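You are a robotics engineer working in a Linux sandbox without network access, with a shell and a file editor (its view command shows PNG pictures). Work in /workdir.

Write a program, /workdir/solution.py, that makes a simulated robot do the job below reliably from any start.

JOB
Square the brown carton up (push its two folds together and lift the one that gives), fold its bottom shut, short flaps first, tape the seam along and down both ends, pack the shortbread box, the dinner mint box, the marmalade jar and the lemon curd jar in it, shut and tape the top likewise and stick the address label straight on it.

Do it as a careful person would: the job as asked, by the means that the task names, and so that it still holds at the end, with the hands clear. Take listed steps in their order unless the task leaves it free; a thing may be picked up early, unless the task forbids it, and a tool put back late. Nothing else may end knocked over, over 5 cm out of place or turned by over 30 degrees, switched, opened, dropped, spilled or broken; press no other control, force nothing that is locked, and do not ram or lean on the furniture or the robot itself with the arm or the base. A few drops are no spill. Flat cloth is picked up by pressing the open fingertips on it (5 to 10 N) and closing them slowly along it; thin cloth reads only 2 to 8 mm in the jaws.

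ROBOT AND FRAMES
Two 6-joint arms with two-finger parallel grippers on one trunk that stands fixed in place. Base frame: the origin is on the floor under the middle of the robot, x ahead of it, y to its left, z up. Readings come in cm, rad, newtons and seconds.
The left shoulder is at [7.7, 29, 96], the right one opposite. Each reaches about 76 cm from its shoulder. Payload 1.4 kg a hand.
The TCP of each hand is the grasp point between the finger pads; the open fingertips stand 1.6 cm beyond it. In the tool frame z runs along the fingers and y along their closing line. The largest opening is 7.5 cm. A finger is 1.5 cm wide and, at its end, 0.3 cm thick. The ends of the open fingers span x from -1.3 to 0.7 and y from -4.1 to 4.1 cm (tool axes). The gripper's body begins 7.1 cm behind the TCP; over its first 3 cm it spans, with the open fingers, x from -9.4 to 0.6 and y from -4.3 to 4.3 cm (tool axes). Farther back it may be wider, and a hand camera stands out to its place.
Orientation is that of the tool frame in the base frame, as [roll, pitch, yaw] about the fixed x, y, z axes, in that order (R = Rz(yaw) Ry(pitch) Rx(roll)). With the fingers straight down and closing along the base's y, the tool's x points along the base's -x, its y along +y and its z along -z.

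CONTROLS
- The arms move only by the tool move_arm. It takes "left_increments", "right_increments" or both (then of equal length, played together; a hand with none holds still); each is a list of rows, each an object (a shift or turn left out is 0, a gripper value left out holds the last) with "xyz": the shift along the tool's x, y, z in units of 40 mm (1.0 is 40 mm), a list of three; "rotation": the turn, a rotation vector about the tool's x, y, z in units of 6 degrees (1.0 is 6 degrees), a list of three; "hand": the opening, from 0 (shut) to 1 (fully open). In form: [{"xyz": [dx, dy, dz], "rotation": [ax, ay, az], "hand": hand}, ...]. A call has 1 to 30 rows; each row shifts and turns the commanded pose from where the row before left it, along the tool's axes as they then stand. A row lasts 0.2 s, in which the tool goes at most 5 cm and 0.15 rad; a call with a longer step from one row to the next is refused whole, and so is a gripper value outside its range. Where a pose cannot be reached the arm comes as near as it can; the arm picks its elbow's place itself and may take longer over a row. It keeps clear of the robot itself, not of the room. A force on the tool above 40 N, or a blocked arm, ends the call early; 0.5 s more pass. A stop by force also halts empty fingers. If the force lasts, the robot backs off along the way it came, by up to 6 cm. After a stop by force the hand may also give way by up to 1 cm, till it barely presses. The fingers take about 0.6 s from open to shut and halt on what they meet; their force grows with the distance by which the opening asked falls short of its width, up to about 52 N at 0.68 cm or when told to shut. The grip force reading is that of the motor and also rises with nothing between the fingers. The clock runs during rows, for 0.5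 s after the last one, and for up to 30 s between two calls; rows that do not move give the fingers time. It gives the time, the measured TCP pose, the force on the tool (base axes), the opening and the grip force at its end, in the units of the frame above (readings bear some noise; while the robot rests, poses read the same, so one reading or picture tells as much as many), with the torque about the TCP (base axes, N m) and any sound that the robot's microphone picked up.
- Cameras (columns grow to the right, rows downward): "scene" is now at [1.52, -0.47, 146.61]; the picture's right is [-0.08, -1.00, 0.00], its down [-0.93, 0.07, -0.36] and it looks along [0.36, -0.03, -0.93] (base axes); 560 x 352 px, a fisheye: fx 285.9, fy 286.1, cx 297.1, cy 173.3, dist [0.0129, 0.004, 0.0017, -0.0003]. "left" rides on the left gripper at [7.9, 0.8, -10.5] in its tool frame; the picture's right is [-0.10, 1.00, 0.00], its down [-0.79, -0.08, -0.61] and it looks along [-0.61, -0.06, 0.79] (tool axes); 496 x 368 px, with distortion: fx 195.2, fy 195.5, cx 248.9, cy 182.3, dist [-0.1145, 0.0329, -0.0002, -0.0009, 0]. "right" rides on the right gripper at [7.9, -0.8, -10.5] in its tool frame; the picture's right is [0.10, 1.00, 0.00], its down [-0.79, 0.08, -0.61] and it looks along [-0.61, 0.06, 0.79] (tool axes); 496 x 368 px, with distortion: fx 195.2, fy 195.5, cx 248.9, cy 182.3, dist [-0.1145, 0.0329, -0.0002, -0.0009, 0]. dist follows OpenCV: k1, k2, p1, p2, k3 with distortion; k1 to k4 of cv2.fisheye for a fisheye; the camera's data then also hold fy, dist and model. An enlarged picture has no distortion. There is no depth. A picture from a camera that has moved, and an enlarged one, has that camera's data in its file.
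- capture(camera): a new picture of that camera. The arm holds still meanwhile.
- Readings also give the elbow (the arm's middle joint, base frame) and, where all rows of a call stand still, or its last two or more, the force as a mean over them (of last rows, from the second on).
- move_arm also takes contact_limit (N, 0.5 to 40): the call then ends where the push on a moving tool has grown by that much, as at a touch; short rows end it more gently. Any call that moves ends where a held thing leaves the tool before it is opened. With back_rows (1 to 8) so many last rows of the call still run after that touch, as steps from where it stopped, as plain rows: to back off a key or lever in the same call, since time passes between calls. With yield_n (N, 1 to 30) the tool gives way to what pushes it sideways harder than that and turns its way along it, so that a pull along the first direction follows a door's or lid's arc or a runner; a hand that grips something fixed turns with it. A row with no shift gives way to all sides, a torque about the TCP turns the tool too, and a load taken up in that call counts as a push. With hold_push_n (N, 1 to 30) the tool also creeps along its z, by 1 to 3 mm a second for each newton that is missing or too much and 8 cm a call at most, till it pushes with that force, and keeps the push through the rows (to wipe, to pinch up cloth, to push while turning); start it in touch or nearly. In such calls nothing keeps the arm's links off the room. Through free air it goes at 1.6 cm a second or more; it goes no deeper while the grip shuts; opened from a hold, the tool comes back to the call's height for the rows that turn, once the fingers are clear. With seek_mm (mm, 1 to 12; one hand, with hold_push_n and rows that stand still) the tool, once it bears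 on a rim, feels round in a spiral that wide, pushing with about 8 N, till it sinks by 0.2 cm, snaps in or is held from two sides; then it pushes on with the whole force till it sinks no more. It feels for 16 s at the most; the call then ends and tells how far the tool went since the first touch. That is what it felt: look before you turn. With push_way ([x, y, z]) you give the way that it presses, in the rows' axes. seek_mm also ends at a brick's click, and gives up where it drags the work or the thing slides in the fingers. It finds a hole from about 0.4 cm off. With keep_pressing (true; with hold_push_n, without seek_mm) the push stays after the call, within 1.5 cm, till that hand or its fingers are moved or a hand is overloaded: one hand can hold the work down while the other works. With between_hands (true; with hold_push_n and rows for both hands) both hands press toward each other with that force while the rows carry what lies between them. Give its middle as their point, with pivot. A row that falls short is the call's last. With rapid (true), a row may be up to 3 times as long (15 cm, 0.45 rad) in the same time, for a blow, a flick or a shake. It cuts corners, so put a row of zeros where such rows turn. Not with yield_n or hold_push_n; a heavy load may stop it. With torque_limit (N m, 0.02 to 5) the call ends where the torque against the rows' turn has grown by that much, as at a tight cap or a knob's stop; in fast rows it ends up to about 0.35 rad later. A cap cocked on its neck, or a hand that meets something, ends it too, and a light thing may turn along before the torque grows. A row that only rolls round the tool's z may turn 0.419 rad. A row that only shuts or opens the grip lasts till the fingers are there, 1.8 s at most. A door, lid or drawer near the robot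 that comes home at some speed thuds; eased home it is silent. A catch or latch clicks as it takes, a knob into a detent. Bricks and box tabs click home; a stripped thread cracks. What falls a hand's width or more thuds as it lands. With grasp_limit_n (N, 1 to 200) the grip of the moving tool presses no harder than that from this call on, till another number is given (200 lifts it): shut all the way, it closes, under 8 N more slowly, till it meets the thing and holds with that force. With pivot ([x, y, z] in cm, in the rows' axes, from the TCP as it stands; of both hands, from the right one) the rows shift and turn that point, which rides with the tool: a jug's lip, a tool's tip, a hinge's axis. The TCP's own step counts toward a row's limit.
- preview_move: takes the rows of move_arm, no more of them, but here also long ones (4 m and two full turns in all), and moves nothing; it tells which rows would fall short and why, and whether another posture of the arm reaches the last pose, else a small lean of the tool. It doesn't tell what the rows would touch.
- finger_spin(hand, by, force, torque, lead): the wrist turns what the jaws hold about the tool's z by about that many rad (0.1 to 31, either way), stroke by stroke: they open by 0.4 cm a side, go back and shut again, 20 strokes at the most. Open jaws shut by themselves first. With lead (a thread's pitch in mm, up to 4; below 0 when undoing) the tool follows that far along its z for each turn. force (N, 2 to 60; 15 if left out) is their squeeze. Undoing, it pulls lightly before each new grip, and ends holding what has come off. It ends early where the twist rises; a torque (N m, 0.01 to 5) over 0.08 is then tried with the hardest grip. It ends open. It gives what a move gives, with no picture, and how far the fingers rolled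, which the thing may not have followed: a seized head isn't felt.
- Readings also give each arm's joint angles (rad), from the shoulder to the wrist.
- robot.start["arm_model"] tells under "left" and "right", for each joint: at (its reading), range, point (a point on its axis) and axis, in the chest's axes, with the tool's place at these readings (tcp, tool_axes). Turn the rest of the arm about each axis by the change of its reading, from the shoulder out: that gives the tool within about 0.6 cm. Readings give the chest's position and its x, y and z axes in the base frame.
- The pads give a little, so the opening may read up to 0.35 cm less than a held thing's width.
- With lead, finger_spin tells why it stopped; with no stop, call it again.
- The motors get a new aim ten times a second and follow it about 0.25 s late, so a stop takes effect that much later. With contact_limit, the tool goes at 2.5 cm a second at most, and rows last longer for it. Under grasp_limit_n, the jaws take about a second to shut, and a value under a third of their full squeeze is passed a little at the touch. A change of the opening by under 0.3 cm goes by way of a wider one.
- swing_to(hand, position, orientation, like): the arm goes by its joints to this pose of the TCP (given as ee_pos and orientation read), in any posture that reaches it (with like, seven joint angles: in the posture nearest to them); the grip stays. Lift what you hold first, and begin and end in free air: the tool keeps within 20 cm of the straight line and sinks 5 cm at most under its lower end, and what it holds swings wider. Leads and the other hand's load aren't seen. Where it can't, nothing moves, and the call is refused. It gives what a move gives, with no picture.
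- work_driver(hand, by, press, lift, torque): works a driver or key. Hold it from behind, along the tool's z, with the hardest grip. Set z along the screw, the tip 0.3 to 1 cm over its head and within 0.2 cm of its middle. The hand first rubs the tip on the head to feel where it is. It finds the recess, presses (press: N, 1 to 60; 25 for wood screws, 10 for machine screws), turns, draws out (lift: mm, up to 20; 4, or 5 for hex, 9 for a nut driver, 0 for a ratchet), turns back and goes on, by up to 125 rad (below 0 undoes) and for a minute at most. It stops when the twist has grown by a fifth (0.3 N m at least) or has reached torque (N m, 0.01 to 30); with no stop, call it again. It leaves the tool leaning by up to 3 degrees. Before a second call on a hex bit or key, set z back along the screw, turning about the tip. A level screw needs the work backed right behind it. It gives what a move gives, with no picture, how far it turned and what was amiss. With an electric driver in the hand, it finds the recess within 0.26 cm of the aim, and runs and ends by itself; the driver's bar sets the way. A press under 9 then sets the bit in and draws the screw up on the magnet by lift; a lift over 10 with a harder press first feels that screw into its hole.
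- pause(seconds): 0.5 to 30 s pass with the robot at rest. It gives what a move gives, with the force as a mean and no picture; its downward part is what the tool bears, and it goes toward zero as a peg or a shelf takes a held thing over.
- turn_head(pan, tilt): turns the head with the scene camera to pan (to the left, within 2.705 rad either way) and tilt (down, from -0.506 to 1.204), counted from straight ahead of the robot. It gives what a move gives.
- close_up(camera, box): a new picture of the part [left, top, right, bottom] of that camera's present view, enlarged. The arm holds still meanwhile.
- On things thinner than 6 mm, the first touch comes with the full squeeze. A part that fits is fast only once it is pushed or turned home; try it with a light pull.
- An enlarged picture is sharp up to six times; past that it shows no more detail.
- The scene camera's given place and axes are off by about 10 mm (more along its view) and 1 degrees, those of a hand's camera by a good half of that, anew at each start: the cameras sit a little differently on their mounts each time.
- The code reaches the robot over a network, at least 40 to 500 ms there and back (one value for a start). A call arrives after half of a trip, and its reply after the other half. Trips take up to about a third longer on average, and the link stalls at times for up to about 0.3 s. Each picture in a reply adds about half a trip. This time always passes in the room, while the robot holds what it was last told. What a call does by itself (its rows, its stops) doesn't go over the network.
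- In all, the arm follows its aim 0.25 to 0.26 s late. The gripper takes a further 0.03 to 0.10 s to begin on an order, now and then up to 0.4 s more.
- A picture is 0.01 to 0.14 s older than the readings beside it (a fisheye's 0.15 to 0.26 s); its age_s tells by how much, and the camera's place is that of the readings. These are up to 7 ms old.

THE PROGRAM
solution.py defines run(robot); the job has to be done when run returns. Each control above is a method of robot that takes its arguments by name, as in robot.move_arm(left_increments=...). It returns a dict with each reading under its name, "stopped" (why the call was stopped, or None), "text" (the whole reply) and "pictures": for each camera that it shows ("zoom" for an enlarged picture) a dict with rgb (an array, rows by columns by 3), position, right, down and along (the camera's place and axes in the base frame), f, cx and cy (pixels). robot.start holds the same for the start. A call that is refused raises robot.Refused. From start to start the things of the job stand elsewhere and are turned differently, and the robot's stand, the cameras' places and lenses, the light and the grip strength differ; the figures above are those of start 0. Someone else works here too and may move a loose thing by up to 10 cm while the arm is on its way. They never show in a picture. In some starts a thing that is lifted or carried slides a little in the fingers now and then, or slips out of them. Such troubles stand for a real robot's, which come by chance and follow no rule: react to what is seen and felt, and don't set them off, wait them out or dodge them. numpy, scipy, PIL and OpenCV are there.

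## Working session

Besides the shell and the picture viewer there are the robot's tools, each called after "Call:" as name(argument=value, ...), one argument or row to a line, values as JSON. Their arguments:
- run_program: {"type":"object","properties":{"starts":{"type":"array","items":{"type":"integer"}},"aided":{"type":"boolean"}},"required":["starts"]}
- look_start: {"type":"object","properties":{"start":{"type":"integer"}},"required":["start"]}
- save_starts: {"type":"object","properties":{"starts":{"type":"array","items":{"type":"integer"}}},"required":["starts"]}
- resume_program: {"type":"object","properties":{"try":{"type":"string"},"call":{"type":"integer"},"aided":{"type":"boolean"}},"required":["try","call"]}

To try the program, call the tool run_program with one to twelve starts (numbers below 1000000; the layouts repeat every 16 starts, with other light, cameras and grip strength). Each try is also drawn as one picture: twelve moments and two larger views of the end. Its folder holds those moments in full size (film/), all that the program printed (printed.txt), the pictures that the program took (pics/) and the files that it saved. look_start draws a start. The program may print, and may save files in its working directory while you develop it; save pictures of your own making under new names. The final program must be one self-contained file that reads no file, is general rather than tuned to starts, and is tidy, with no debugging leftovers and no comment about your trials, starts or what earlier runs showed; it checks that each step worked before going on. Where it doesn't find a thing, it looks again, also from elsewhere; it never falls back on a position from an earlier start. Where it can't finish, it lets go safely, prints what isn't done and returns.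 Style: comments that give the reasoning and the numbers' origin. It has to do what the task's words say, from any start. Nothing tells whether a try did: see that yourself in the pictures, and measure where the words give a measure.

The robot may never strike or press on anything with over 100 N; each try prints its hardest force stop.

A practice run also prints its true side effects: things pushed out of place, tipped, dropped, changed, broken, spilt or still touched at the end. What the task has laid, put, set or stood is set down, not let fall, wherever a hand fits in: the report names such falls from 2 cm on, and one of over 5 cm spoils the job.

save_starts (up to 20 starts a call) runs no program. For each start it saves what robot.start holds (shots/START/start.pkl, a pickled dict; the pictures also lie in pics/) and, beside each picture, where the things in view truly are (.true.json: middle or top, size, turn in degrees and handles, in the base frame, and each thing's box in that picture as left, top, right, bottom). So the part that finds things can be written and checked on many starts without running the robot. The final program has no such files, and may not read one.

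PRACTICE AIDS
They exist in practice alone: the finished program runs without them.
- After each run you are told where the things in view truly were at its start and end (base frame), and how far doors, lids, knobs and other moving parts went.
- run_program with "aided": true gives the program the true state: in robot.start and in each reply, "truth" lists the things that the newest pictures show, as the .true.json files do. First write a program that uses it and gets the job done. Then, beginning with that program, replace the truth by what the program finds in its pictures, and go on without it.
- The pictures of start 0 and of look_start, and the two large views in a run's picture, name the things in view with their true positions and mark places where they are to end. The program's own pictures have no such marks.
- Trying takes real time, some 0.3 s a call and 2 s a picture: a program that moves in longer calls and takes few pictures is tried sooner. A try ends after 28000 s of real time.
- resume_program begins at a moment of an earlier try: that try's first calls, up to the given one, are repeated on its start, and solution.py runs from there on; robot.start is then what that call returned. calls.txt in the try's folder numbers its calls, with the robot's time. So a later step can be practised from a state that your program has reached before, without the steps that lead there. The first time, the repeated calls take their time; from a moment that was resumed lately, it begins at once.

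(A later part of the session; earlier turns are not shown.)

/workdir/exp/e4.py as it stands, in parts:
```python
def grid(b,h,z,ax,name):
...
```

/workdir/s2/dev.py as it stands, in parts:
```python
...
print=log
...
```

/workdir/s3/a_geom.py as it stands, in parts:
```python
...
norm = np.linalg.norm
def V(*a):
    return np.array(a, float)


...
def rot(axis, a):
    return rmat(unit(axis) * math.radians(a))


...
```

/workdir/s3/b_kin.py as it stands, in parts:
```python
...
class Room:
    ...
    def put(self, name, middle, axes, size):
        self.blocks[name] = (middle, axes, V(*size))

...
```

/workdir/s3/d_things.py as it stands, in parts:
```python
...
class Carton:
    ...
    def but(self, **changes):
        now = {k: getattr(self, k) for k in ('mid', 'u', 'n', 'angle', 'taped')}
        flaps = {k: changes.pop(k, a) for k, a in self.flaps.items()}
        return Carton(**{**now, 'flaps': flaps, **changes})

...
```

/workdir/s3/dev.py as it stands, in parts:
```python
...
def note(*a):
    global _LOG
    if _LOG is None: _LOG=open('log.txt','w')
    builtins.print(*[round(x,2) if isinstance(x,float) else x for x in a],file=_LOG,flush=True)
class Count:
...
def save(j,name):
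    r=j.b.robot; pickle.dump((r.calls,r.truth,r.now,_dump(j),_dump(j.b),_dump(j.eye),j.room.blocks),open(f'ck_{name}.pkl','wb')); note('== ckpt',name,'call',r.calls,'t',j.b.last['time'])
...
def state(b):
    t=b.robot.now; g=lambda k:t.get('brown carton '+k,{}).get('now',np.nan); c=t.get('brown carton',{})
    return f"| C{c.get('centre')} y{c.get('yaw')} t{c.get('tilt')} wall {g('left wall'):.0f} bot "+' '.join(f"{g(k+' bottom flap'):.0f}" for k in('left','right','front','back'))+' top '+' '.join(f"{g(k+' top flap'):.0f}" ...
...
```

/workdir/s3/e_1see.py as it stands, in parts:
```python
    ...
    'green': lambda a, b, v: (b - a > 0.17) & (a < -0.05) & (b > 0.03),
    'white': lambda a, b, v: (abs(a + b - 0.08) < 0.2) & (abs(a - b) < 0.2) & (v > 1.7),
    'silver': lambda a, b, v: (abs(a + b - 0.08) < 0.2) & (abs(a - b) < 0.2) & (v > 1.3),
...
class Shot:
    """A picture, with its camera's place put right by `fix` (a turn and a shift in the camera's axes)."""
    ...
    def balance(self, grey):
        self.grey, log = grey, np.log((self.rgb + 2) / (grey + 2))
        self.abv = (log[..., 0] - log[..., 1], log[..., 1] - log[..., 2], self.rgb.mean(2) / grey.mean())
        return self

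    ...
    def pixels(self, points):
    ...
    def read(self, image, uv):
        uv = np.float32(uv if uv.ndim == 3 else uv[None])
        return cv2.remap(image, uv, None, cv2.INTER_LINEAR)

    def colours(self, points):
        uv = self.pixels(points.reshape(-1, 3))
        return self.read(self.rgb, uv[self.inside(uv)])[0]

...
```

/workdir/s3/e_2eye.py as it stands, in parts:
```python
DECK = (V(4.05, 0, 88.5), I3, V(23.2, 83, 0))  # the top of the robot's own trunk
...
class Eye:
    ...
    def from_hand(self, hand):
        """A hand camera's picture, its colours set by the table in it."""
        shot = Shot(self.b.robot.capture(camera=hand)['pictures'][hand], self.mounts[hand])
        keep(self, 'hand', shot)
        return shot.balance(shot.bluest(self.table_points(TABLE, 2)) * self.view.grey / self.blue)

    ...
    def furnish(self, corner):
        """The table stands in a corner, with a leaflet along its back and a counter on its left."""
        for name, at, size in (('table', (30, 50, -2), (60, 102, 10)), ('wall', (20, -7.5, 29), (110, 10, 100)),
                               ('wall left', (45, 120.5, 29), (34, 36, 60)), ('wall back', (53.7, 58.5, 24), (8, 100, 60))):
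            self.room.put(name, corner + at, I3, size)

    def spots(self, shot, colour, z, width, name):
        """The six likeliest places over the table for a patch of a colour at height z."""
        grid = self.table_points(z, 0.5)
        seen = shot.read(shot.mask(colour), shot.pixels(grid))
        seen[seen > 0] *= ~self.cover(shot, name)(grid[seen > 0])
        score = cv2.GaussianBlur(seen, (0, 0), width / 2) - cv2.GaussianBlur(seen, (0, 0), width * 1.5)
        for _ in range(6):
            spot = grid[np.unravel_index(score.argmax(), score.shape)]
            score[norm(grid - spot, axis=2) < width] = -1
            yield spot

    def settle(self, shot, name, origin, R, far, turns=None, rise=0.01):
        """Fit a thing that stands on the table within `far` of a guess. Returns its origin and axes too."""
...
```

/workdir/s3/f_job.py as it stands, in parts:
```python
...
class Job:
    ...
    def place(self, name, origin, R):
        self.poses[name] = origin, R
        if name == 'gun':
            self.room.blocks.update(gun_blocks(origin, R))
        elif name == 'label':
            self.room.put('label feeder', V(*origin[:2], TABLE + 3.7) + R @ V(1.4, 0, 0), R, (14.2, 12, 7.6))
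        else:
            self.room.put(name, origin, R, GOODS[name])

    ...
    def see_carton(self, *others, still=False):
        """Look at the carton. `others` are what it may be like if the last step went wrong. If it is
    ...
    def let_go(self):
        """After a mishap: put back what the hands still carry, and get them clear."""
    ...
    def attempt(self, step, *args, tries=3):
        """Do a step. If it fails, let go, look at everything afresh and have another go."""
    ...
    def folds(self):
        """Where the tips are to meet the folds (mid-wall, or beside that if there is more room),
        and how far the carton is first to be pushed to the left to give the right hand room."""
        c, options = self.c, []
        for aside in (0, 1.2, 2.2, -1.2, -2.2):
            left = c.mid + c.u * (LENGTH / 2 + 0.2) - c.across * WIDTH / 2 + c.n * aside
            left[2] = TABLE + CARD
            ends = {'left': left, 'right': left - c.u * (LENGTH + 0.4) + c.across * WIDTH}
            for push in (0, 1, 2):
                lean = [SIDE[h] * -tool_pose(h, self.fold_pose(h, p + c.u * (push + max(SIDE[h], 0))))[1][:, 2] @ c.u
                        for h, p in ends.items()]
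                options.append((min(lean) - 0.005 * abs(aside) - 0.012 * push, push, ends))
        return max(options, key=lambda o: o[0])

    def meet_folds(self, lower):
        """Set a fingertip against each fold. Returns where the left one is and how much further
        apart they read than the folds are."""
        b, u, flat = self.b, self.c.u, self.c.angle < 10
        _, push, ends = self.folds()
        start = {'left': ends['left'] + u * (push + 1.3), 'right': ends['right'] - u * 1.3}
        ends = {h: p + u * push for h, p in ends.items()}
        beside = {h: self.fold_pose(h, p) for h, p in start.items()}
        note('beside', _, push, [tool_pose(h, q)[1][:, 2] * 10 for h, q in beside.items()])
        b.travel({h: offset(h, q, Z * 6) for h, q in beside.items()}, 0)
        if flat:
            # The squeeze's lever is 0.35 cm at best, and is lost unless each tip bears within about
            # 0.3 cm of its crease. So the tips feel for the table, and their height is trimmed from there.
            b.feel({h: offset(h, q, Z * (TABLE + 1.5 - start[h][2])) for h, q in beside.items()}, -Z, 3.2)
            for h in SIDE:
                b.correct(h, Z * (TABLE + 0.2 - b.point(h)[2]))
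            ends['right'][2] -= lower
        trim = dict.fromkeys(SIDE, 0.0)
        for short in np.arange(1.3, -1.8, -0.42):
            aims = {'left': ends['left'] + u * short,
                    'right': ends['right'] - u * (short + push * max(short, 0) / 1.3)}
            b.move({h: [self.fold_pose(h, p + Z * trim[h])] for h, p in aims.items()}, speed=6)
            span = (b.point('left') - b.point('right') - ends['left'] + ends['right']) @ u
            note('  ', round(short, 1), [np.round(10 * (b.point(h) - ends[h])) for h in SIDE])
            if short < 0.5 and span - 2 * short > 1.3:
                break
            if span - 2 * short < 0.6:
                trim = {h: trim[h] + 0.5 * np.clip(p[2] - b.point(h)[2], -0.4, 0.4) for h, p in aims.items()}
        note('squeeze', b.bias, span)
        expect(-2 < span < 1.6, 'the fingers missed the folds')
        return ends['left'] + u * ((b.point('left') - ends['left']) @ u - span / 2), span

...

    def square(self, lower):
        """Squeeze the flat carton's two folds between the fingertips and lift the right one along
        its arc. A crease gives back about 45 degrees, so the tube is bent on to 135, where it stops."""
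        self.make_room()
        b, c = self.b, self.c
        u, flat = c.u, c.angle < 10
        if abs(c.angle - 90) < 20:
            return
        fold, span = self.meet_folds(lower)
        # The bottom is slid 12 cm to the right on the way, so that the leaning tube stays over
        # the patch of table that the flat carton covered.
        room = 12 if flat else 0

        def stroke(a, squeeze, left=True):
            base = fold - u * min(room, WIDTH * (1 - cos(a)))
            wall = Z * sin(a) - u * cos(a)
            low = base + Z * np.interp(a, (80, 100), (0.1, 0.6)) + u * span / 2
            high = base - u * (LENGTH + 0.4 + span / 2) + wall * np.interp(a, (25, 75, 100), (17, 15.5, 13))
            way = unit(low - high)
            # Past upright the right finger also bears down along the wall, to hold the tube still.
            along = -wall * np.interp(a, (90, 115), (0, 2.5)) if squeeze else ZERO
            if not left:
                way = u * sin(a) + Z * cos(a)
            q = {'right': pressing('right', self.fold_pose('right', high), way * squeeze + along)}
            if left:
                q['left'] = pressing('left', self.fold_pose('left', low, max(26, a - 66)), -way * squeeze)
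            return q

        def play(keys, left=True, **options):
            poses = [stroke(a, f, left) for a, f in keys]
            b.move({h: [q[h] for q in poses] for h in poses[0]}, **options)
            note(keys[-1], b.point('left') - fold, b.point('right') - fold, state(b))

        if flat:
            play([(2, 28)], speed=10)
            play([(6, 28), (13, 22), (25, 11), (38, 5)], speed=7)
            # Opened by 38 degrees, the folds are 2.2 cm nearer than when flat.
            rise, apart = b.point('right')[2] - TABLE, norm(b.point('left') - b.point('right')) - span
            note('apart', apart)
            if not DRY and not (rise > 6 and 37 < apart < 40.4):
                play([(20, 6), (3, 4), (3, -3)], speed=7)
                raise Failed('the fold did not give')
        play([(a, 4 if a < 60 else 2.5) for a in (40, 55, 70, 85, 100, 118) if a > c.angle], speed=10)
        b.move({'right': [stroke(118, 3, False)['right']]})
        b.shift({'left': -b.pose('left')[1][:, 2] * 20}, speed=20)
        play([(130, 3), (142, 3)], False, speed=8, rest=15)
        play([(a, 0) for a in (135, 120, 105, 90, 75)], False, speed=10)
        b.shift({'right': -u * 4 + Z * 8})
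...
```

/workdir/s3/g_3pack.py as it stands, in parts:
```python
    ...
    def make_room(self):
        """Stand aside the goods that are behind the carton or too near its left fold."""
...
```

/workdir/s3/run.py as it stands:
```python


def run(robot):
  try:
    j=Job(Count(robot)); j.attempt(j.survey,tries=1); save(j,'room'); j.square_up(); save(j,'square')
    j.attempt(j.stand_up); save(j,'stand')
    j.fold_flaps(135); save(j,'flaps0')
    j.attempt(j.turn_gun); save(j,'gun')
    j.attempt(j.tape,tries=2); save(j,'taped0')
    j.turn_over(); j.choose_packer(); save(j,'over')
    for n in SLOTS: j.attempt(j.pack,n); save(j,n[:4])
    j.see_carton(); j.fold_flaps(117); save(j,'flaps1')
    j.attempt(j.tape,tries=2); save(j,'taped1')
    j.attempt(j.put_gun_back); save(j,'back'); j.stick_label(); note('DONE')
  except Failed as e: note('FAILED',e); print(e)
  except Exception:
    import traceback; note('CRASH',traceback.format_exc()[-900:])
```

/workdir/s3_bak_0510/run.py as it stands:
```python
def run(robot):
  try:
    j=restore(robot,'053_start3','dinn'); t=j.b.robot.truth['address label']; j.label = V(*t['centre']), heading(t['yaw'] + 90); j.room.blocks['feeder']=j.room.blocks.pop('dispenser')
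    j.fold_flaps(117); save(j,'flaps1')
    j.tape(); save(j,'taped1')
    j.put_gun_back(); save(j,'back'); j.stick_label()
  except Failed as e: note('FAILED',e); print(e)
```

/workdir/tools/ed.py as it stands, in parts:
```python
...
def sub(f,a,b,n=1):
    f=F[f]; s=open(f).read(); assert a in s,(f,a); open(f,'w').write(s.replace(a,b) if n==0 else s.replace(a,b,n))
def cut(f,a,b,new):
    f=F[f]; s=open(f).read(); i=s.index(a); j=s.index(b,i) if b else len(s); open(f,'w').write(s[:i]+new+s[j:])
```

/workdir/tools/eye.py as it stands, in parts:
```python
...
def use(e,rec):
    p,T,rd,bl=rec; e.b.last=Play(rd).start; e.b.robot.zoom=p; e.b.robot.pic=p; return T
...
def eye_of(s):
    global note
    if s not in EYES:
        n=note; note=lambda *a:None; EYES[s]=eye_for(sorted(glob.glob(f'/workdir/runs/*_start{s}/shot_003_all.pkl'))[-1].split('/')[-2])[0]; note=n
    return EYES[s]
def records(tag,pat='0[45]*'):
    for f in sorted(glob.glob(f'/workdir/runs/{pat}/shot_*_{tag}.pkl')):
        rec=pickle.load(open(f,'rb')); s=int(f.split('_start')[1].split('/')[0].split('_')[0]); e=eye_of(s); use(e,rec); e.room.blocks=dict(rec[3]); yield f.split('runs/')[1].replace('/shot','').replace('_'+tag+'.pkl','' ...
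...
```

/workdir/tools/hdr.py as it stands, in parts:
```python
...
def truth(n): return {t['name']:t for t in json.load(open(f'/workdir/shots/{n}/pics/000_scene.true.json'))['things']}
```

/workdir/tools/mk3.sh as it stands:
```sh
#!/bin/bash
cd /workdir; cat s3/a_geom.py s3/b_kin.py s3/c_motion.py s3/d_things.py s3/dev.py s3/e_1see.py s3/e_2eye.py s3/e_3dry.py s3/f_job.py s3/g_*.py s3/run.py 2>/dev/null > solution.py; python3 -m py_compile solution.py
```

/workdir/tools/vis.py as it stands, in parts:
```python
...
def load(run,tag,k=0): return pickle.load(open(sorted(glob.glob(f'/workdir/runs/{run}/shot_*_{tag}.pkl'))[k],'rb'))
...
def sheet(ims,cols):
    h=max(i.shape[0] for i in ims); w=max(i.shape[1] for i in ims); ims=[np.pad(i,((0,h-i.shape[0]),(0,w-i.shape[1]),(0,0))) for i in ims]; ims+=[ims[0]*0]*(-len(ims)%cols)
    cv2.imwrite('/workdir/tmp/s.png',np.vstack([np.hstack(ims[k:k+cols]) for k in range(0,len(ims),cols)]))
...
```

```bash
cd /workdir; cat tools/eye.py tools/hdr.py tools/ed.py tools/dryc.sh tools/log.sh; ls tools; ls runs | tail -20; ls shots | head -40
```

```text
exec(open('/workdir/tools/vis.py').read())
exec(open('/workdir/s3/e_2eye.py').read())
import builtins
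def note(*a): builtins.print(*[round(float(x),2) if isinstance(x,(float,np.floating)) else x for x in a])
class Play:
    def __init__(s,rd): s.start={k:(np.array(v) if isinstance(v,list) else v) for k,v in rd.items()}; s.pic=None
    def capture(s,camera): return {'pictures':{camera:s.pic}}
    def close_up(s,**k): return {'pictures':{'zoom':s.zoom}}
    def turn_head(s,**k): pass
keep=lambda *a:None
def eye_for(run):
    p,T,rd,bl=load(run,'all'); r=Play(rd); r.start=pickle.load(open('/workdir/shots/%d/start.pkl'%(int(run.split('start')[1])%16),'rb')); r.pic=p; b=Arms(r); e=Eye(b); b.last=Play(rd).start; e.calibrate(); return e,T
def use(e,rec):
    p,T,rd,bl=rec; e.b.last=Play(rd).start; e.b.robot.zoom=p; e.b.robot.pic=p; return T
def flat_truth(T):
    w=T['brown carton inside']; n=-heading(w['yaw']+90); u=cross(n,Z); return Carton(V(*w['top'][:2],TABLE+.68)-4.5*n-8.5*u,u,n,2.)
def from_blocks(bl):
    L,R,F,N=(bl['box wall '+k] for k in PANELS); n=L[1][:,0]; taped='box floor' in bl
    mid=(L[0]+R[0])/2+n*(0 if taped else FLAP/2); w=-F[1][:,2]; u=cross(n,w); ac=cross(-L[1][:,2],n); a=math.degrees(math.atan2(ac@w,-ac@u)); c=Carton(mid,u,n,a,None,taped)
    for k in PANELS: al=bl['box flap '+k][1][:,0]; c.flaps[k]=math.degrees(math.atan2(-al@c.out(k),al@n))
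    return c
def carton_truth(T,g):
    nm={'left':'brown carton left wall','right':'brown carton right wall','A':'brown carton','B':'brown carton back wall'}
    P={k:V(*T[n]['centre']) for k,n in nm.items() if n in T}
    a=T.get(nm['left'],T.get(nm['right'],{})).get('now',180-T.get(nm['B'],{}).get('now',90))
    def make(v): return g.turned(rot(Z,v[2]),g.mid+V(v[0],v[1],v[3])).but(angle=a if not g.taped else 90.)
    def f(v):
        c=make(v); W=[c.wall(k)[0]+c.out(k)*.17 for k in PANELS]
        return np.concatenate([min((w-p for w in (W[:2] if k in SIDE else W[2:])),key=norm) for k,p in P.items()]+[v*.003])
    r=least_squares(f,np.zeros(4)); c=make(r.x); end='top' if g.taped else 'bottom'; c.flaps=dict(c.flaps)
    for k in PANELS:
        h=c.flap(k,0)[0]; cand=[t for n,t in T.items() if end+' flap' in n and norm(V(*t['pivot'])-h)<3]
        if cand: c.flaps[k]=cand[0]['now']
    return c,len(P),np.abs(r.fun).max()
EYES={}
def eye_of(s):
    global note
    if s not in EYES:
        n=note; note=lambda *a:None; EYES[s]=eye_for(sorted(glob.glob(f'/workdir/runs/*_start{s}/shot_003_all.pkl'))[-1].split('/')[-2])[0]; note=n
    return EYES[s]
def records(tag,pat='0[45]*'):
    for f in sorted(glob.glob(f'/workdir/runs/{pat}/shot_*_{tag}.pkl')):
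        rec=pickle.load(open(f,'rb')); s=int(f.split('_start')[1].split('/')[0].split('_')[0]); e=eye_of(s); use(e,rec); e.room.blocks=dict(rec[3]); yield f.split('runs/')[1].replace('/shot','').replace('_'+tag+'.pkl',''),e,Shot(rec[0],e.fix).balance(e.view.grey),rec[1]
def cpieces(c): return [('card',corners(*b)) for b in c.blocks().values()]
def gun_truth(T,R0):
    t=T.get('red tape gun')
    if t is None or 'handles' not in t: return None
    c=V(*t['centre']); hd=V(*t['handles'][0])-c
    def f(v):
        R=rmat(v)@R0; e=heading(t['yaw']); hz=np.abs(R[2])@V(30.7,12.5,5.8)
        return np.r_[(R@V(-9.34,-1.7,0)-hd)/.05,(np.degrees(np.arccos(np.clip(R[2,2],-1,1)))-t['tilt'])/.3,cross(e,R[:,0])[2]/(.005*np.hypot(*R[:2,0])+1e-3),(hz-np.diff(t['foot_top_z']))/.1,v*.1]
    r=least_squares(f,np.zeros(3)); R=rmat(r.x)@R0
    return c-R@GUN_MIDDLE,R,np.abs(r.fun).max()
def held_prior(e):
    p,tool=e.b.pose('right'); R=tool@(rot(Y,-12)@rot(Z,180)@DOWN).T; return p-R@GUN_GRIP,R
def joint(items,model,spread,reaches=(1.2,.8,.5,.4,.3)):
    """items: (shot,cover,arg); shared v"""
    v=np.zeros(len(spread))
    for reach in reaches:
        D=[];J=[]
        for sh,cover,arg in items:
            rim=Outline(sh,model(v,arg),cover)
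            if len(rim.t)<8: continue
            off=rim.edges(reach); ok=~np.isnan(off); m=lambda v:(np.sum((sh.pixels(rim.points(model(v,arg)))-rim.uv)*rim.normal,1)*rim.scale-off)[ok]
            d=m(v); D.append(d); J.append(np.column_stack([(m(v+k*.01)-d)/.01 for k in np.diag(spread)]))
        d=np.concatenate(D); J=np.vstack(J); st=np.zeros(len(v))
        for w in reach*V(1,.5,.35,.3,.3):
            W=J.T*(10/(1+((d+J@st)/w)**2)); st=-np.linalg.solve(W@J+np.eye(len(v)),W@d+v/spread)
        v=v+st*spread
    return v,np.median(abs(d))
import os,sys,pickle,json,glob,importlib.util,numpy as np
os.environ["DRY"]="1"; os.chdir('/workdir/tmp')
sp=importlib.util.spec_from_file_location('sol','/workdir/solution.py'); S=importlib.util.module_from_spec(sp); sys.modules['sol']=S; sp.loader.exec_module(S)
globals().update({k:v for k,v in S.__dict__.items() if not k.startswith('__')})
class R0: start=pickle.load(open('/workdir/shots/0/start.pkl','rb')); Refused=Exception; st=None
def truth(n): return {t['name']:t for t in json.load(open(f'/workdir/shots/{n}/pics/000_scene.true.json'))['things']}
import os,re
os.chdir('/workdir/s3')
F={'a':'a_geom.py','b':'b_kin.py','c':'c_motion.py','d':'d_things.py','dev':'dev.py','see':'e_1see.py','eye':'e_2eye.py','dry':'e_3dry.py','f':'f_job.py','flaps':'g_1flaps.py','tape':'g_2tape.py','pack':'g_3pack.py','label':'g_4label.py','run':'run.py'}
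def sub(f,a,b,n=1):
    f=F[f]; s=open(f).read(); assert a in s,(f,a); open(f,'w').write(s.replace(a,b) if n==0 else s.replace(a,b,n))
def cut(f,a,b,new):
    f=F[f]; s=open(f).read(); i=s.index(a); j=s.index(b,i) if b else len(s); open(f,'w').write(s[:i]+new+s[j:])
#!/bin/bash
G=${G:-'^carry\|packer\|^place\|^work [0-2-]'} /workdir/tools/dryall.sh "$@" | awk '/^#/{printf "\n"} {printf "%s; ",$0}' | sed 's/place /P /g;s/shortbread box/S/g;s/dinner mint box/M/g;s/marmalade jar/J1/g;s/lemon curd jar/J2/g;s/ 7[57]\.[0-9]\]/]/g;s/ 77 \?\]/]/g;s/carry/c/g;s/ 8[27]\.[68]\]/]/g;s/ 79.3\]/]/g;s/\[7.5, 7.5\]/TT/g;s/\[7.5, 0\]/Tp/g;s/\[0, 7.5\]/pT/g;s/\[0, 0\]/pp/g;s/ 88 / /g'; echo; date
#!/bin/bash
# log.sh run [tail]
for d in /workdir/runs/$1*; do echo "## $(basename $d)"; cat $d/log.txt | grep -v "^   feel\|^   -\?[0-9]" | grep -v "${X:-zzzz}" | sed 's/np.float64//g;s/array//g;s/ top [-0-9nan ]*$//;s/| C\[[^]]*\] y[-0-9.None]* t[0-9None]*/|/;s/  */ /g;s/\[ /[/g;s/\. / /g' | cut -c1-${W:-150} | tail -${2:-60}; done; date
dry.py
dry2.py
dry3.py
dryall.sh
dryc.sh
ed.py
eye.py
goods1.py
goods2.py
goods3.py
hdr.py
kin_fit.py
last.sh
lay.py
log.sh
mk.sh
mk2.sh
mk3.sh
pose1.py
rect.py
sheet.py
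shots.py
tab.py
tape2.py
tape3.py
two.sh
vis.py
051_start3
052_start3
053_start0
053_start2
053_start3
053_start7
054_start3
055_start3
056_start3
057_start3
058_start3
059_start3
060_start3
060_start4
060_start5
060_start6
061_start3
061_start4
061_start5
061_start6
0
1
10
11
12
13
14
15
2
3
4
5
6
7
8
9
```

```bash
cd /workdir; cat tools/vis.py; for s in 4 5 6; do echo; echo "## $s"; grep -v "^   feel\|^   -\?[0-9]" runs/061_start$s/log.txt | cut -c1-170 | head -16; done; ls runs/061_start4 | head -30
```

```text
exec(open('/workdir/tools/hdr.py').read())
exec(open('/workdir/s3/e_1see.py').read()) if 'Shot' not in globals() else None
def load(run,tag,k=0): return pickle.load(open(sorted(glob.glob(f'/workdir/runs/{run}/shot_*_{tag}.pkl'))[k],'rb'))
def draw(shot,pieces,cover=lambda p:np.zeros(len(p),bool),size=None,text=''):
    im=np.ascontiguousarray(shot.pic['rgb'][...,::-1]); im=np.uint8(np.clip(im*1.4,0,255)); r=Outline(shot,pieces,cover); s=(size or im.shape[1])/im.shape[1]; im=cv2.resize(im,None,fx=s,fy=s,interpolation=cv2.INTER_AREA if s<1 else cv2.INTER_CUBIC)
    if len(r.t):
        for uv,o in zip(r.uv,r.edges(.5)): cv2.circle(im,tuple(np.int32((uv+.5)*s)),1,(0,255,0) if abs(o)<.3 else (255,0,255),-1)
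    cv2.putText(im,text,(3,14),0,.45,(0,255,255),1); return im
def sheet(ims,cols):
    h=max(i.shape[0] for i in ims); w=max(i.shape[1] for i in ims); ims=[np.pad(i,((0,h-i.shape[0]),(0,w-i.shape[1]),(0,0))) for i in ims]; ims+=[ims[0]*0]*(-len(ims)%cols)
    cv2.imwrite('/workdir/tmp/s.png',np.vstack([np.hstack(ims[k:k+cols]) for k in range(0,len(ims),cols)]))
none=lambda p:np.zeros(len(p),bool)

## 4
calibrated [-0.  -0.1 -0.7] [0.3 0.6 0.1] [ 50.2 -13.4] 0.88
  see#5 0.89 [ 29.3 -12.6  74.4] 91 n0 a2 [0, 0, 1, 0] | err [-0.2 -0.  -0.3] 1 a2 [0, 0, 0, 0] res 0.0
  thing 12 label 0.85 [58.2 24.1 81.5] [-0.7 52.3 -0. ] (-85.0, 0)
== ckpt room call 16 t 10.9
place dinner mint box right 4.29 [56.2 -5.9 75.5] [45.  14.7 75.5]
  below 0.96 [ 0.2 -0.1 -0.5] 0.95
pinch dinner mint box right 4.48 [0.2 0.  0. ]
set 0.15 4.48 | C[29.4, -4.1, 74.2] y-89.0 t0 wall 2 bot 0 nan n
beside 0.44 0 [array([ 0.1, -4.4, -9. ]), array([-0.1,  4.4, -9. ])]
squeeze {'left': array([0. , 0. , 0.3]), 'right': array([0., 0., 0.])} -0.08
(2, 28) [-0.3 -0.7  0.4] [  1.2 -40.6   0.8] | C[29.4, -4.3, 74.2] y-89.0 t0 wall 2 bot 0 nan nan 0 top 0 nan 0 0
(38, 5) [ 0.8 -5.2  1.1] [  0.3 -40.2  10.2] | C[29.6, -8.5, 74.2] y-91.0 t0 wall 2 bot -0 nan nan 0 top 0 nan 0 0
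apart 36.27
(3, -3) [-0.2  0.7 -0.2] [  1.1 -42.1   0.8] | C[29.6, -8.7, 74.6] y-90.0 t2 wall 2 bot -0 nan nan 0 top 0 nan 0 0
AGAIN <lambda> the fold did not give
  see#50 0.89 [ 29.4 -17.2  74.4] 90 n0 a2 [0, 0, 1, 0] | err [-0.1 -0.  -0.3] 1 a2 [0, 0, 0, 0] res 0.0

## 5
calibrated [-0.3 -0.2  1.1] [-0.1  0.1  0.1] [ 55.1 -23.4] 0.79
  see#5 0.90 [ 38.1 -21.3  74.4] 72 n0 a2 [3, 0, -3, 5] | err [ 0.  -0.2 -0.3] 0 a2 [3, 0, 0, 5] res 0.0
== ckpt room call 11 t 1.9
place dinner mint box right 5.66 [ 59.3 -24.7  75.5] [33.3 22.2 75.5]
  below 0.93 [0.3 0.6 0.4] -1.91
pinch dinner mint box right 4.61 [0.3 0.3 0.1]
set 0.7 4.57 | C[40.7, -13.1, 74.2] y-108.0 t0 wall 2 bot 0 nan
beside 0.4 0 [array([-0.7, -4. , -9.1]), array([ 1.4,  4.2, -9. ])]
squeeze {'left': array([ 0.,  0., -0.]), 'right': array([0. , 0. , 0.4])} -0.2
STOP 39 stopped in row 8 (left hand): the arm was blocked; the commanded pose is now the measured one
AGAIN <lambda> stopped in row 8 (left hand): the arm was blocked; the commanded pose is now the measured one
anchor left [-0.   0.  -0.2] {'right'}
anchor right [ 0.  -0.   0.1] set()
  see#47 0.83 [ 37.9 -21.5  74.4] 71 n0 a2 [0, 1, -2, 4] | err [ 0.  -0.2 -0.3] 0 a2 [0, 1, 0, 4] res 0.0
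beside 0.42 0 [array([-0.7, -4.4, -8.9]), array([ 1.5,  4.1, -9. ])]
squeeze {'left': array([ 0. ,  0. , -0.1]), 'right': array([0. , 0. , 0.4])} -0.17

## 6
calibrated [-0.2 -1.   0.2] [0.5 0.6 0.6] [60.5 -8.6] 0.76
  see#5 0.83 [42.6 -8.6 74.4] 90 n0 a2 [0, 0, -2, 3] | err [ 0.1 -0.1 -0.3] 0 a2 [0, 0, 0, 3] res 0.0
== ckpt room call 11 t 2.7
place lemon curd jar left 7.78 [50.6 20.5 77. ] [44.7 27.  77. ]
  below 0.81 [-0.2  0.   0.6] 0.0
pinch lemon curd jar left 5.11 [ 0.6 -0.3  0.7]
set -0.08 5.11 | C[42.5, 0.0, 74.2] y-90.0 t0 wall 2 bot 0 nan 0 
place dinner mint box left 4.01 [62.   9.2 75.5] [38.7 37.  75.5]
  below 0.96 [ 0.6 -0.4 -0. ] 1.75
pinch dinner mint box left 4.65 [ 0.5 -0.3  0.2]
set -0.0 4.55 | C[42.5, 0.0, 74.2] y-90.0 t0 wall 2 bot 0 nan 0 
beside 0.42 1 [array([ 0. , -4.4, -9. ]), array([ 0.7,  3.4, -9.4])]
squeeze {'left': array([0. , 0. , 0.1]), 'right': array([ 0. ,  0. , -0.1])} -0.68
(2, 28) [ 0.  -1.1  0.2] [ -0.2 -40.3   0.6] | C[42.4, 0.9, 74.2] y-90.0 t0 wall 2 bot 0 nan 0 0 top 0 nan 0 0
(38, 5) [-0.  -3.5  0. ] [  0.1 -41.1   9.7] | C[42.4, -2.1, 74.2] y-89.0 t0 wall 34 bot 0 nan 0 0 top 0 nan 0 0
apart 39.47
calls.txt
ck_room.pkl
film
film.png
log.txt
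pics
printed.txt
shot_003_all.pkl
shot_004_all.pkl
shot_005_zoom.pkl
shot_006_zoom.pkl
shot_007_zoom.pkl
shot_008_all.pkl
shot_009_zoom.pkl
shot_011_hand.pkl
shot_013_zoom.pkl
shot_014_zoom.pkl
shot_015_zoom.pkl
shot_016_zoom.pkl
shot_017_zoom.pkl
shot_019_hand.pkl
shot_050_zoom.pkl
shot_051_zoom.pkl
shot_052_zoom.pkl
shot_053_all.pkl
shot_054_zoom.pkl
shot_056_hand.pkl
shot_058_zoom.pkl
shot_059_zoom.pkl
shot_060_zoom.pkl
```

```bash
cd /workdir; tools/mk3.sh; cat > tmp/t1.py <<'E'
exec(open('/workdir/tools/vis.py').read())
for s in range(16):
    st=pickle.load(open(f'/workdir/shots/{s}/start.pkl','rb')); T=truth(s); sh=Shot(st['pictures']['scene'])
    deck = np.array([(x, y, DECK[0][2]) for x in (7, 9, 11, 13) for y in range(-18, 19, 3)])
    sh.balance(np.median(sh.colours(deck),0)); t=T.get('address label')
    if not t: print(s,'none'); continue
    R=rot(Z,t['yaw']+90); c=V(*t['centre'])
    g=lambda pts:[np.round(np.quantile(sh.read(k,sh.pixels(c+np.array(pts)@R.T)),(.2,.5,.8)),2).tolist() for k in sh.abv[2:]]
    d=T.get('microwave timer dial',T.get('microwave power dial')); side=-59+d['centre'][1]-46.6; front=30+d['centre'][0]-58
    print(s,'label',g([(x,y,0) for x in(-4,-2,0,2,4) for y in(-2.5,0,2.5)]),'feeder',g([(x,y,0) for x in(-1,1,3,5,7) for y in(-5,5)]), 'at',np.round(c[:2]-(front,side)),t['yaw'],'grey',sh.grey.mean().round())
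E
python3 tmp/t1.py
```

```text
0 label [[2.13, 2.93, 3.15]] feeder [[0.99, 1.11, 1.23]] at [38. 36.] -90.0 grey 56.0
1 label [[2.44, 4.08, 5.72]] feeder [[4.78, 5.6, 5.65]] at [38. 36.] -97.0 grey 30.0
2 label [[0.6, 0.73, 1.0]] feeder [[0.93, 1.0, 1.05]] at [39. 35.] -74.0 grey 50.0
3 label [[0.71, 0.92, 1.05]] feeder [[1.14, 1.28, 4.32]] at [42. 35.] -84.0 grey 41.0
4 label [[0.83, 1.46, 2.89]] feeder [[0.78, 2.52, 4.45]] at [44. 36.] -85.0 grey 40.0
5 label [[2.87, 3.07, 3.29]] feeder [[0.94, 0.96, 1.03]] at [38. 36.] -103.0 grey 50.0
6 label [[0.9, 1.05, 3.02]] feeder [[0.9, 1.16, 4.2]] at [38. 36.] -90.0 grey 55.0
7 label [[0.93, 1.01, 1.05]] feeder [[0.73, 0.92, 1.0]] at [41. 35.] -65.0 grey 44.0
8 label [[0.68, 0.78, 0.98]] feeder [[0.66, 0.97, 1.11]] at [36. 38.] -93.0 grey 57.0
9 label [[0.94, 0.99, 1.02]] feeder [[0.89, 0.94, 0.98]] at [44. 36.] -104.0 grey 56.0
10 label [[0.92, 0.96, 1.07]] feeder [[0.83, 0.96, 1.08]] at [39. 37.] -90.0 grey 44.0
11 label [[0.57, 0.85, 0.98]] feeder [[0.82, 1.0, 1.13]] at [41. 34.] -88.0 grey 39.0
12 label [[2.07, 2.33, 2.92]] feeder [[0.71, 1.07, 2.17]] at [38. 36.] -102.0 grey 55.0
13 label [[0.69, 0.96, 2.73]] feeder [[0.88, 2.45, 3.9]] at [38. 35.] -90.0 grey 51.0Traceback (most recent call last):
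  File "/workdir/tmp/t1.py", line 5, in <module>
    sh.balance(np.median(sh.colours(deck),0)); t=T.get('address label')
                         ~~~~~~~~~~^^^^^^
  File "/workdir/solution.py", line 763, in colours
    return self.read(self.rgb, uv[self.inside(uv)])[0]
           ~~~~~~~~~^^^^^^^^^^^^^^^^^^^^^^^^^^^^^^^
  File "/workdir/solution.py", line 759, in read
    return cv2.remap(image, uv, None, cv2.INTER_LINEAR)
           ~~~~~~~~~^^^^^^^^^^^^^^^^^^^^^^^^^^^^^^^^^^^
cv2.error: OpenCV(4.12.0) /io/opencv/modules/imgproc/src/imgwarp.cpp:1703: error: (-215:Assertion failed) !_map1.empty() in function 'remap'
```

```bash
cd /workdir; cat > tmp/t1.py <<'E'
exec(open('/workdir/tools/eye.py').read())
ims=[]
for f in sorted(glob.glob('/workdir/runs/*/shot_00[34]_all.pkl')):
    run=f.split('/')[-2]; s=int(run.split('start')[1])
    if any(s==k for k,_ in ims): continue
    e=eye_of(s); p,T,rd,bl=pickle.load(open(f,'rb')); sh=Shot(p,e.fix).balance(e.view.grey); t=T.get('address label')
    if not t: print(s,'none'); continue
    R=rot(Z,t['yaw']+90); c=V(*t['centre'])
    g=lambda pts:[np.round(np.quantile(sh.read(k,sh.pixels(c+np.array(pts)@R.T)),(.2,.5,.8)),2).tolist() for k in sh.abv[2:]]
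    print(s,'label',g([(x,y,0) for x in(-4,-2,0,2,4) for y in(-2.5,0,2.5)]),'feeder',g([(x,y,0) for x in(-1,1,3,5,7) for y in(-5,5)]),'table',np.round(e.blue.mean()/sh.grey.mean(),2),'grey',sh.grey.mean().round())
    u,v=sh.pixels(c).astype(int); ims.append((s,cv2.resize(np.ascontiguousarray(p['rgb'][max(v-36,0):v+36,u-45:u+45,::-1]),(270,216),interpolation=cv2.INTER_CUBIC)))
sheet([i for _,i in ims],4)
E
python3 tmp/t1.py
```

```text
0 label [[3.18, 3.61, 3.75]] feeder [[1.03, 1.11, 1.12]] table 1.64 grey 49.0
1 label [[3.44, 3.97, 4.12]] feeder [[1.06, 1.1, 1.14]] table 1.86 grey 34.0
2 label [[3.04, 3.46, 3.5]] feeder [[0.99, 1.0, 1.04]] table 1.63 grey 46.0
3 label [[3.49, 3.85, 3.99]] feeder [[1.08, 1.13, 1.17]] table 1.77 grey 36.0
4 label [[3.47, 4.0, 4.17]] feeder [[1.08, 1.15, 1.17]] table 1.83 grey 35.0
5 label [[2.89, 3.3, 3.43]] feeder [[0.96, 0.99, 1.02]] table 1.44 grey 46.0
6 label [[3.72, 4.16, 4.31]] feeder [[1.24, 1.29, 1.35]] table 1.91 grey 46.0
7 label [[3.07, 3.31, 3.43]] feeder [[0.97, 0.98, 1.02]] table 1.55 grey 40.0
```

```bash
cd /workdir; cat > tmp/t1.py <<'E'
exec(open('/workdir/tools/eye.py').read())
for name,e,sh,T in records('zoom','06*'):
    t=T.get('address label')
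    if not t or t['centre'][2]>82 or t['centre'][2]<81: continue
    R=rot(Z,t['yaw']+90); c=V(*t['centre']); uv=sh.pixels(c)
    if norm(uv-V(*sh.rgb.shape[1::-1])/2)>80: continue
    g=lambda pts:[np.round(np.quantile(sh.read(k,sh.pixels(c+np.array(pts)@R.T)),(.2,.5,.8)),2).tolist() for k in sh.abv[2:]]
    print(name,'label',g([(x,y,0) for x in(-4,-2,0,2,4) for y in(-2.5,0,2.5)]),'feeder',g([(x,y,0) for x in(-1,1,3,5,7) for y in(-5,5)]), 'q',round(e.settle(sh,'label',c,R,2,[-8,0,8])[0],2))
E
python3 tmp/t1.py
```

```text
060_start3_007 label [[4.32, 5.29, 5.51]] feeder [[1.45, 1.52, 1.56]] q 0.96
060_start3_034 label [[4.32, 5.33, 5.5]] feeder [[1.45, 1.5, 1.56]] q 0.96
060_start3_061 label [[4.28, 5.35, 5.49]] feeder [[1.45, 1.51, 1.58]] q 0.96
060_start3_088 label [[4.33, 5.34, 5.49]] feeder [[1.45, 1.51, 1.56]] q 0.96
060_start3_115 label [[4.31, 5.34, 5.5]] feeder [[1.46, 1.53, 1.56]] q 0.96
060_start3_142 label [[4.31, 5.33, 5.49]] feeder [[1.45, 1.51, 1.55]] q 0.96
060_start4_007 label [[4.63, 6.04, 6.2]] feeder [[1.69, 1.75, 1.81]] q 0.6
060_start4_009 label [[4.62, 6.08, 6.2]] feeder [[1.71, 1.75, 1.81]] q 0.61
060_start4_048 label [[4.71, 5.99, 6.19]] feeder [[1.69, 1.75, 1.82]] q 0.42
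060_start4_050 label [[4.62, 6.08, 6.19]] feeder [[1.7, 1.75, 1.81]] q 0.61
060_start4_077 label [[4.7, 6.0, 6.19]] feeder [[1.69, 1.75, 1.81]] q 0.61
060_start4_079 label [[4.61, 6.08, 6.2]] feeder [[1.69, 1.74, 1.81]] q 0.6
060_start4_110 label [[4.62, 6.08, 6.17]] feeder [[1.69, 1.77, 1.81]] q 0.62
060_start4_136 label [[4.49, 6.11, 6.2]] feeder [[1.69, 1.75, 1.81]] q 0.61
060_start4_138 label [[4.64, 6.05, 6.19]] feeder [[1.71, 1.75, 1.8]] q 0.42
060_start4_164 label [[4.49, 6.12, 6.19]] feeder [[1.69, 1.75, 1.81]] q 0.59
060_start4_166 label [[4.62, 6.08, 6.18]] feeder [[1.69, 1.76, 1.81]] q 0.6
060_start5_007 label [[3.7, 5.0, 5.09]] feeder [[1.4, 1.45, 1.51]] q 0.96
060_start5_046 label [[3.64, 4.97, 5.09]] feeder [[1.41, 1.44, 1.49]] q 0.96
060_start5_071 label [[3.63, 4.99, 5.1]] feeder [[1.4, 1.46, 1.49]] q 0.96
060_start5_096 label [[3.64, 4.97, 5.08]] feeder [[1.38, 1.42, 1.48]] q 0.96
060_start5_123 label [[3.67, 4.97, 5.1]] feeder [[1.41, 1.44, 1.5]] q 0.96
060_start5_149 label [[3.64, 4.96, 5.1]] feeder [[1.41, 1.45, 1.47]] q 0.96
060_start6_007 label [[3.88, 5.46, 5.47]] feeder [[1.59, 1.65, 1.72]] q 0.74
061_start3_007 label [[4.4, 5.37, 5.58]] feeder [[1.48, 1.53, 1.58]] q 0.96
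061_start3_106 label [[2.29, 2.55, 2.8]] feeder [[1.53, 1.78, 2.08]] q 0.06
061_start3_187 label [[4.2, 5.24, 5.42]] feeder [[1.45, 1.51, 1.57]] q 0.98
061_start3_246 label [[4.21, 5.23, 5.47]] feeder [[1.44, 1.5, 1.56]] q 0.98
061_start3_365 label [[1.51, 1.65, 2.04]] feeder [[1.15, 1.53, 1.58]] q 0.07
061_start3_402 label [[4.32, 5.32, 5.57]] feeder [[1.47, 1.52, 1.57]] q 0.96
061_start4_007 label [[4.7, 6.07, 6.26]] feeder [[1.72, 1.78, 1.84]] q 0.35
061_start4_009 label [[4.7, 6.1, 6.26]] feeder [[1.72, 1.77, 1.84]] q 0.38
061_start4_054 label [[4.7, 6.1, 6.25]] feeder [[1.73, 1.76, 1.83]] q 0.38
061_start4_087 label [[4.69, 6.08, 6.25]] feeder [[1.74, 1.78, 1.83]] q 0.37
061_start4_114 label [[4.7, 6.12, 6.25]] feeder [[1.71, 1.77, 1.83]] q 0.35
061_start4_141 label [[4.69, 6.11, 6.23]] feeder [[1.71, 1.78, 1.83]] q 0.42
061_start4_168 label [[4.7, 6.12, 6.22]] feeder [[1.71, 1.76, 1.84]] q 0.38
061_start5_007 label [[3.7, 5.0, 5.09]] feeder [[1.4, 1.45, 1.51]] q 0.96
061_start5_049 label [[3.65, 4.99, 5.09]] feeder [[1.4, 1.43, 1.47]] q 0.96
061_start5_078 label [[3.66, 4.99, 5.1]] feeder [[1.4, 1.43, 1.47]] q 0.96
061_start5_106 label [[3.66, 4.99, 5.07]] feeder [[1.4, 1.44, 1.47]] q 0.96
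061_start5_194 label [[3.18, 3.84, 4.1]] feeder [[1.22, 1.58, 2.33]] q 0.68
061_start5_197 label [[3.25, 3.77, 4.08]] feeder [[1.13, 1.21, 1.81]] q 0.79
061_start5_279 label [[3.34, 4.92, 4.97]] feeder [[1.37, 1.41, 1.43]] q 0.96
061_start5_293 label [[3.35, 4.93, 4.96]] feeder [[1.38, 1.41, 1.43]] q 0.96
061_start6_007 label [[3.9, 5.45, 5.47]] feeder [[1.59, 1.65, 1.72]] q 0.75
061_start6_283 label [[4.14, 5.47, 5.5]] feeder [[1.61, 1.67, 1.72]] q 0.69
```

```bash
cd /workdir; cat > tmp/t1.py <<'E'
exec(open('/workdir/tools/eye.py').read())
for name,e,sh,T in records('zoom','0[56]*'):
    t=T.get('address label')
    if not t: continue
    c=V(*t['centre']); uv=sh.pixels(c)
    if norm(uv-V(*sh.rgb.shape[1::-1])/2)>80 or ('060' in name and '007' not in name): continue
    if 81<c[2]<82 and abs(t['tilt'])<3 and int(name[-3:])>12: continue
    print(name,c,t['tilt'],'label v',np.round(np.quantile(sh.read(sh.abv[2],sh.pixels(c+np.random.uniform(-1.5,1.5,(30,3)))),(.2,.5,.8)),1),'q98',np.quantile(sh.abv[2],.98).round(1),'med',np.median(sh.abv[2]).round(1))
for f in sorted(glob.glob('/workdir/runs/0[56]*/shot_*_hand.pkl')):
    rec=pickle.load(open(f,'rb')); s=int(f.split('_start')[1].split('/')[0].split('_')[0]); e=eye_of(s); T=use(e,rec); t=T.get('address label')
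    if not t: continue
    c=V(*t['centre'])
    if norm(c-rec[0]['position'])>25: continue
    sh=e.from_hand('right')
    print(f[-32:],c,'label v',np.round(np.quantile(sh.read(sh.abv[2],sh.pixels(c+np.random.uniform(-1.5,1.5,(30,3))*(1,1,0))),(.2,.5,.8)),1),'q98',np.quantile(sh.abv[2],.98).round(1),'med',np.median(sh.abv[2]).round(1))
E
python3 tmp/t1.py
```

```text
060_start3_007 [ 67.1 -29.1  81.5] 0 label v [4.3 5.2 5.5] q98 5.4 med 2.1
060_start4_007 [ 58.9 -28.2  81.5] 0 label v [3.9 6.1 6.2] q98 6.2 med 2.5
060_start5_007 [ 58.1 -38.3  81.5] 0 label v [3.5 5.  5.1] q98 5.2 med 2.0
060_start6_007 [ 63.5 -23.5  81.5] 0 label v [3.7 5.3 5.4] q98 5.4 med 2.3
061_start3_007 [ 67.1 -29.1  81.5] 0 label v [4.7 5.5 5.6] q98 5.5 med 2.1
061_start3_409 [ 39.  -15.   91.6] 58 label v [5.2 6.6 6.6] q98 6.6 med 2.3
061_start3_410 [ 39.  -15.   91.6] 58 label v [4.9 6.3 6.6] q98 6.6 med 2.3
061_start3_412 [ 39.1 -16.1  91.5] 58 label v [4.7 6.2 6.6] q98 6.5 med 2.3
061_start3_424 [ 40.3 -18.7  84.5] 0 label v [4.8 5.5 6.1] q98 5.3 med 2.3
061_start3_425 [ 40.3 -18.7  84.5] 0 label v [4.7 6.1 6.1] q98 6.1 med 2.4
061_start4_007 [ 58.9 -28.2  81.5] 0 label v [3.9 5.7 6.3] q98 6.3 med 2.5
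061_start4_009 [ 58.9 -28.2  81.5] 0 label v [4.7 6.2 6.3] q98 6.2 med 2.5
061_start5_007 [ 58.1 -38.3  81.5] 0 label v [4.3 4.9 5.1] q98 5.2 med 2.0
061_start6_007 [ 63.5 -23.5  81.5] 0 label v [4.2 5.3 5.4] q98 5.4 med 2.3
uns/060_start4/shot_016_hand.pkl [ 58.9 -28.2  81.5] label v [0. 0. 0.] q98 4.5 med 2.2
uns/061_start3/shot_404_hand.pkl [ 67.1 -29.1  81.5] label v [4.6 5.2 5.5] q98 5.0 med 2.5
uns/061_start4/shot_019_hand.pkl [ 58.9 -28.2  81.5] label v [0. 0. 0.] q98 4.2 med 2.2
```

```bash
cd /workdir; cp -r s3 s3_bak_0630; cp s3/run.py s3/run_main.txt; python3 - <<'E'
exec(open('/workdir/tools/ed.py').read())
sub('see',"""(abs(a - b) < 0.2) & (v > 1.7),""","""(abs(a - b) < 0.2) & (v > 0.5 * np.quantile(v, 0.98)),""")
sub('eye',"""        score = cv2.GaussianBlur(seen, (0, 0), width / 2)""","""        if name == 'label':
            seen *= grid[..., 1] < self.side + 55  # beyond the right hand's side, white is the leaflet
        score = cv2.GaussianBlur(seen, (0, 0), width / 2)""")
cut('eye',"        for name, at, size in (('table'","            self.room.put(name","""        for name, at, size in (('table', (30, 50, -2), (60, 102, 10)), ('wall', (20, -7.5, 29), (110, 10, 100)),
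                               ('wall counter', (38, 128.5, -4.5), (60, 50, 50)), ('wall left', (44, 120.5, 29), (36, 36, 60)),
                               ('wall back', (53.7, 58.5, 24), (8, 100, 60))):
""")
sub('f',"def meet_folds(self, lower):","def meet_folds(self, lower, sink=0.15):")
sub('f',"            ends['right'][2] -= lower\n","            ends['right'][2] -= lower\n            ends['left'][2] -= sink\n")
sub('f',"            if short < 0.5 and span - 2 * short > 1.3:","            if short < 0.1 and span - 2 * short > 1.3:")
sub('f',"            if span - 2 * short < 0.6:","            if span - 2 * short - push * max(short, 0) / 1.3 < 0.6:")
sub('f',"for push in (0, 1, 2):","for push in range(5):")
sub('f',"    def square(self, lower):","    def square(self, lower, sink=0.15, F=28, down=3, test=False):")
sub('f',"self.meet_folds(lower)","self.meet_folds(lower, sink)")
sub('f',"max(26, a - 66)), -way * squeeze)","max(26, a - 66)), -way * squeeze - Z * down * (a < 20))")
cut('f',"            play([(2, 28)], speed=10)","            # Opened by 38","""            play([(2, 1), (2, F)], speed=10)
            play([(6, F), (13, min(F, 22)), (25, 11), (38, 5)], speed=7)
""")
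sub('f',"            if not DRY and not (rise > 6","""            if test:
                note('RESULT', lower, sink, F, down, 'apart', apart, state(b)[:60])
            if test or not DRY and not (rise > 6""")
open('run.py','w').write('''

def run(robot):
  try:
    j=Job(Count(robot)); j.attempt(j.survey,tries=1); j.make_room(); save(j,'room')
    for lower,sink,F,down in [(.2,.15,18,3),(.4,.15,18,3),(.6,.15,18,3),(.2,0,18,0),(.2,.15,26,3),(.4,.15,26,3),(.6,.15,26,3),(0,.15,12,3),(0,.15,18,3),(0,.15,26,3),(-.2,.15,18,3)]:
        try: j.square(lower,sink,F,down,True)
        except Failed as e:
            note('AGAIN',e); j.let_go(); j.see_carton(j.c.but(angle=2))
  except Failed as e: note('FAILED',e); print(e)
  except Exception:
    import traceback; note('CRASH',traceback.format_exc()[-900:])
''')
E
cd /workdir; tools/mk3.sh
```

```text
(no output)
```

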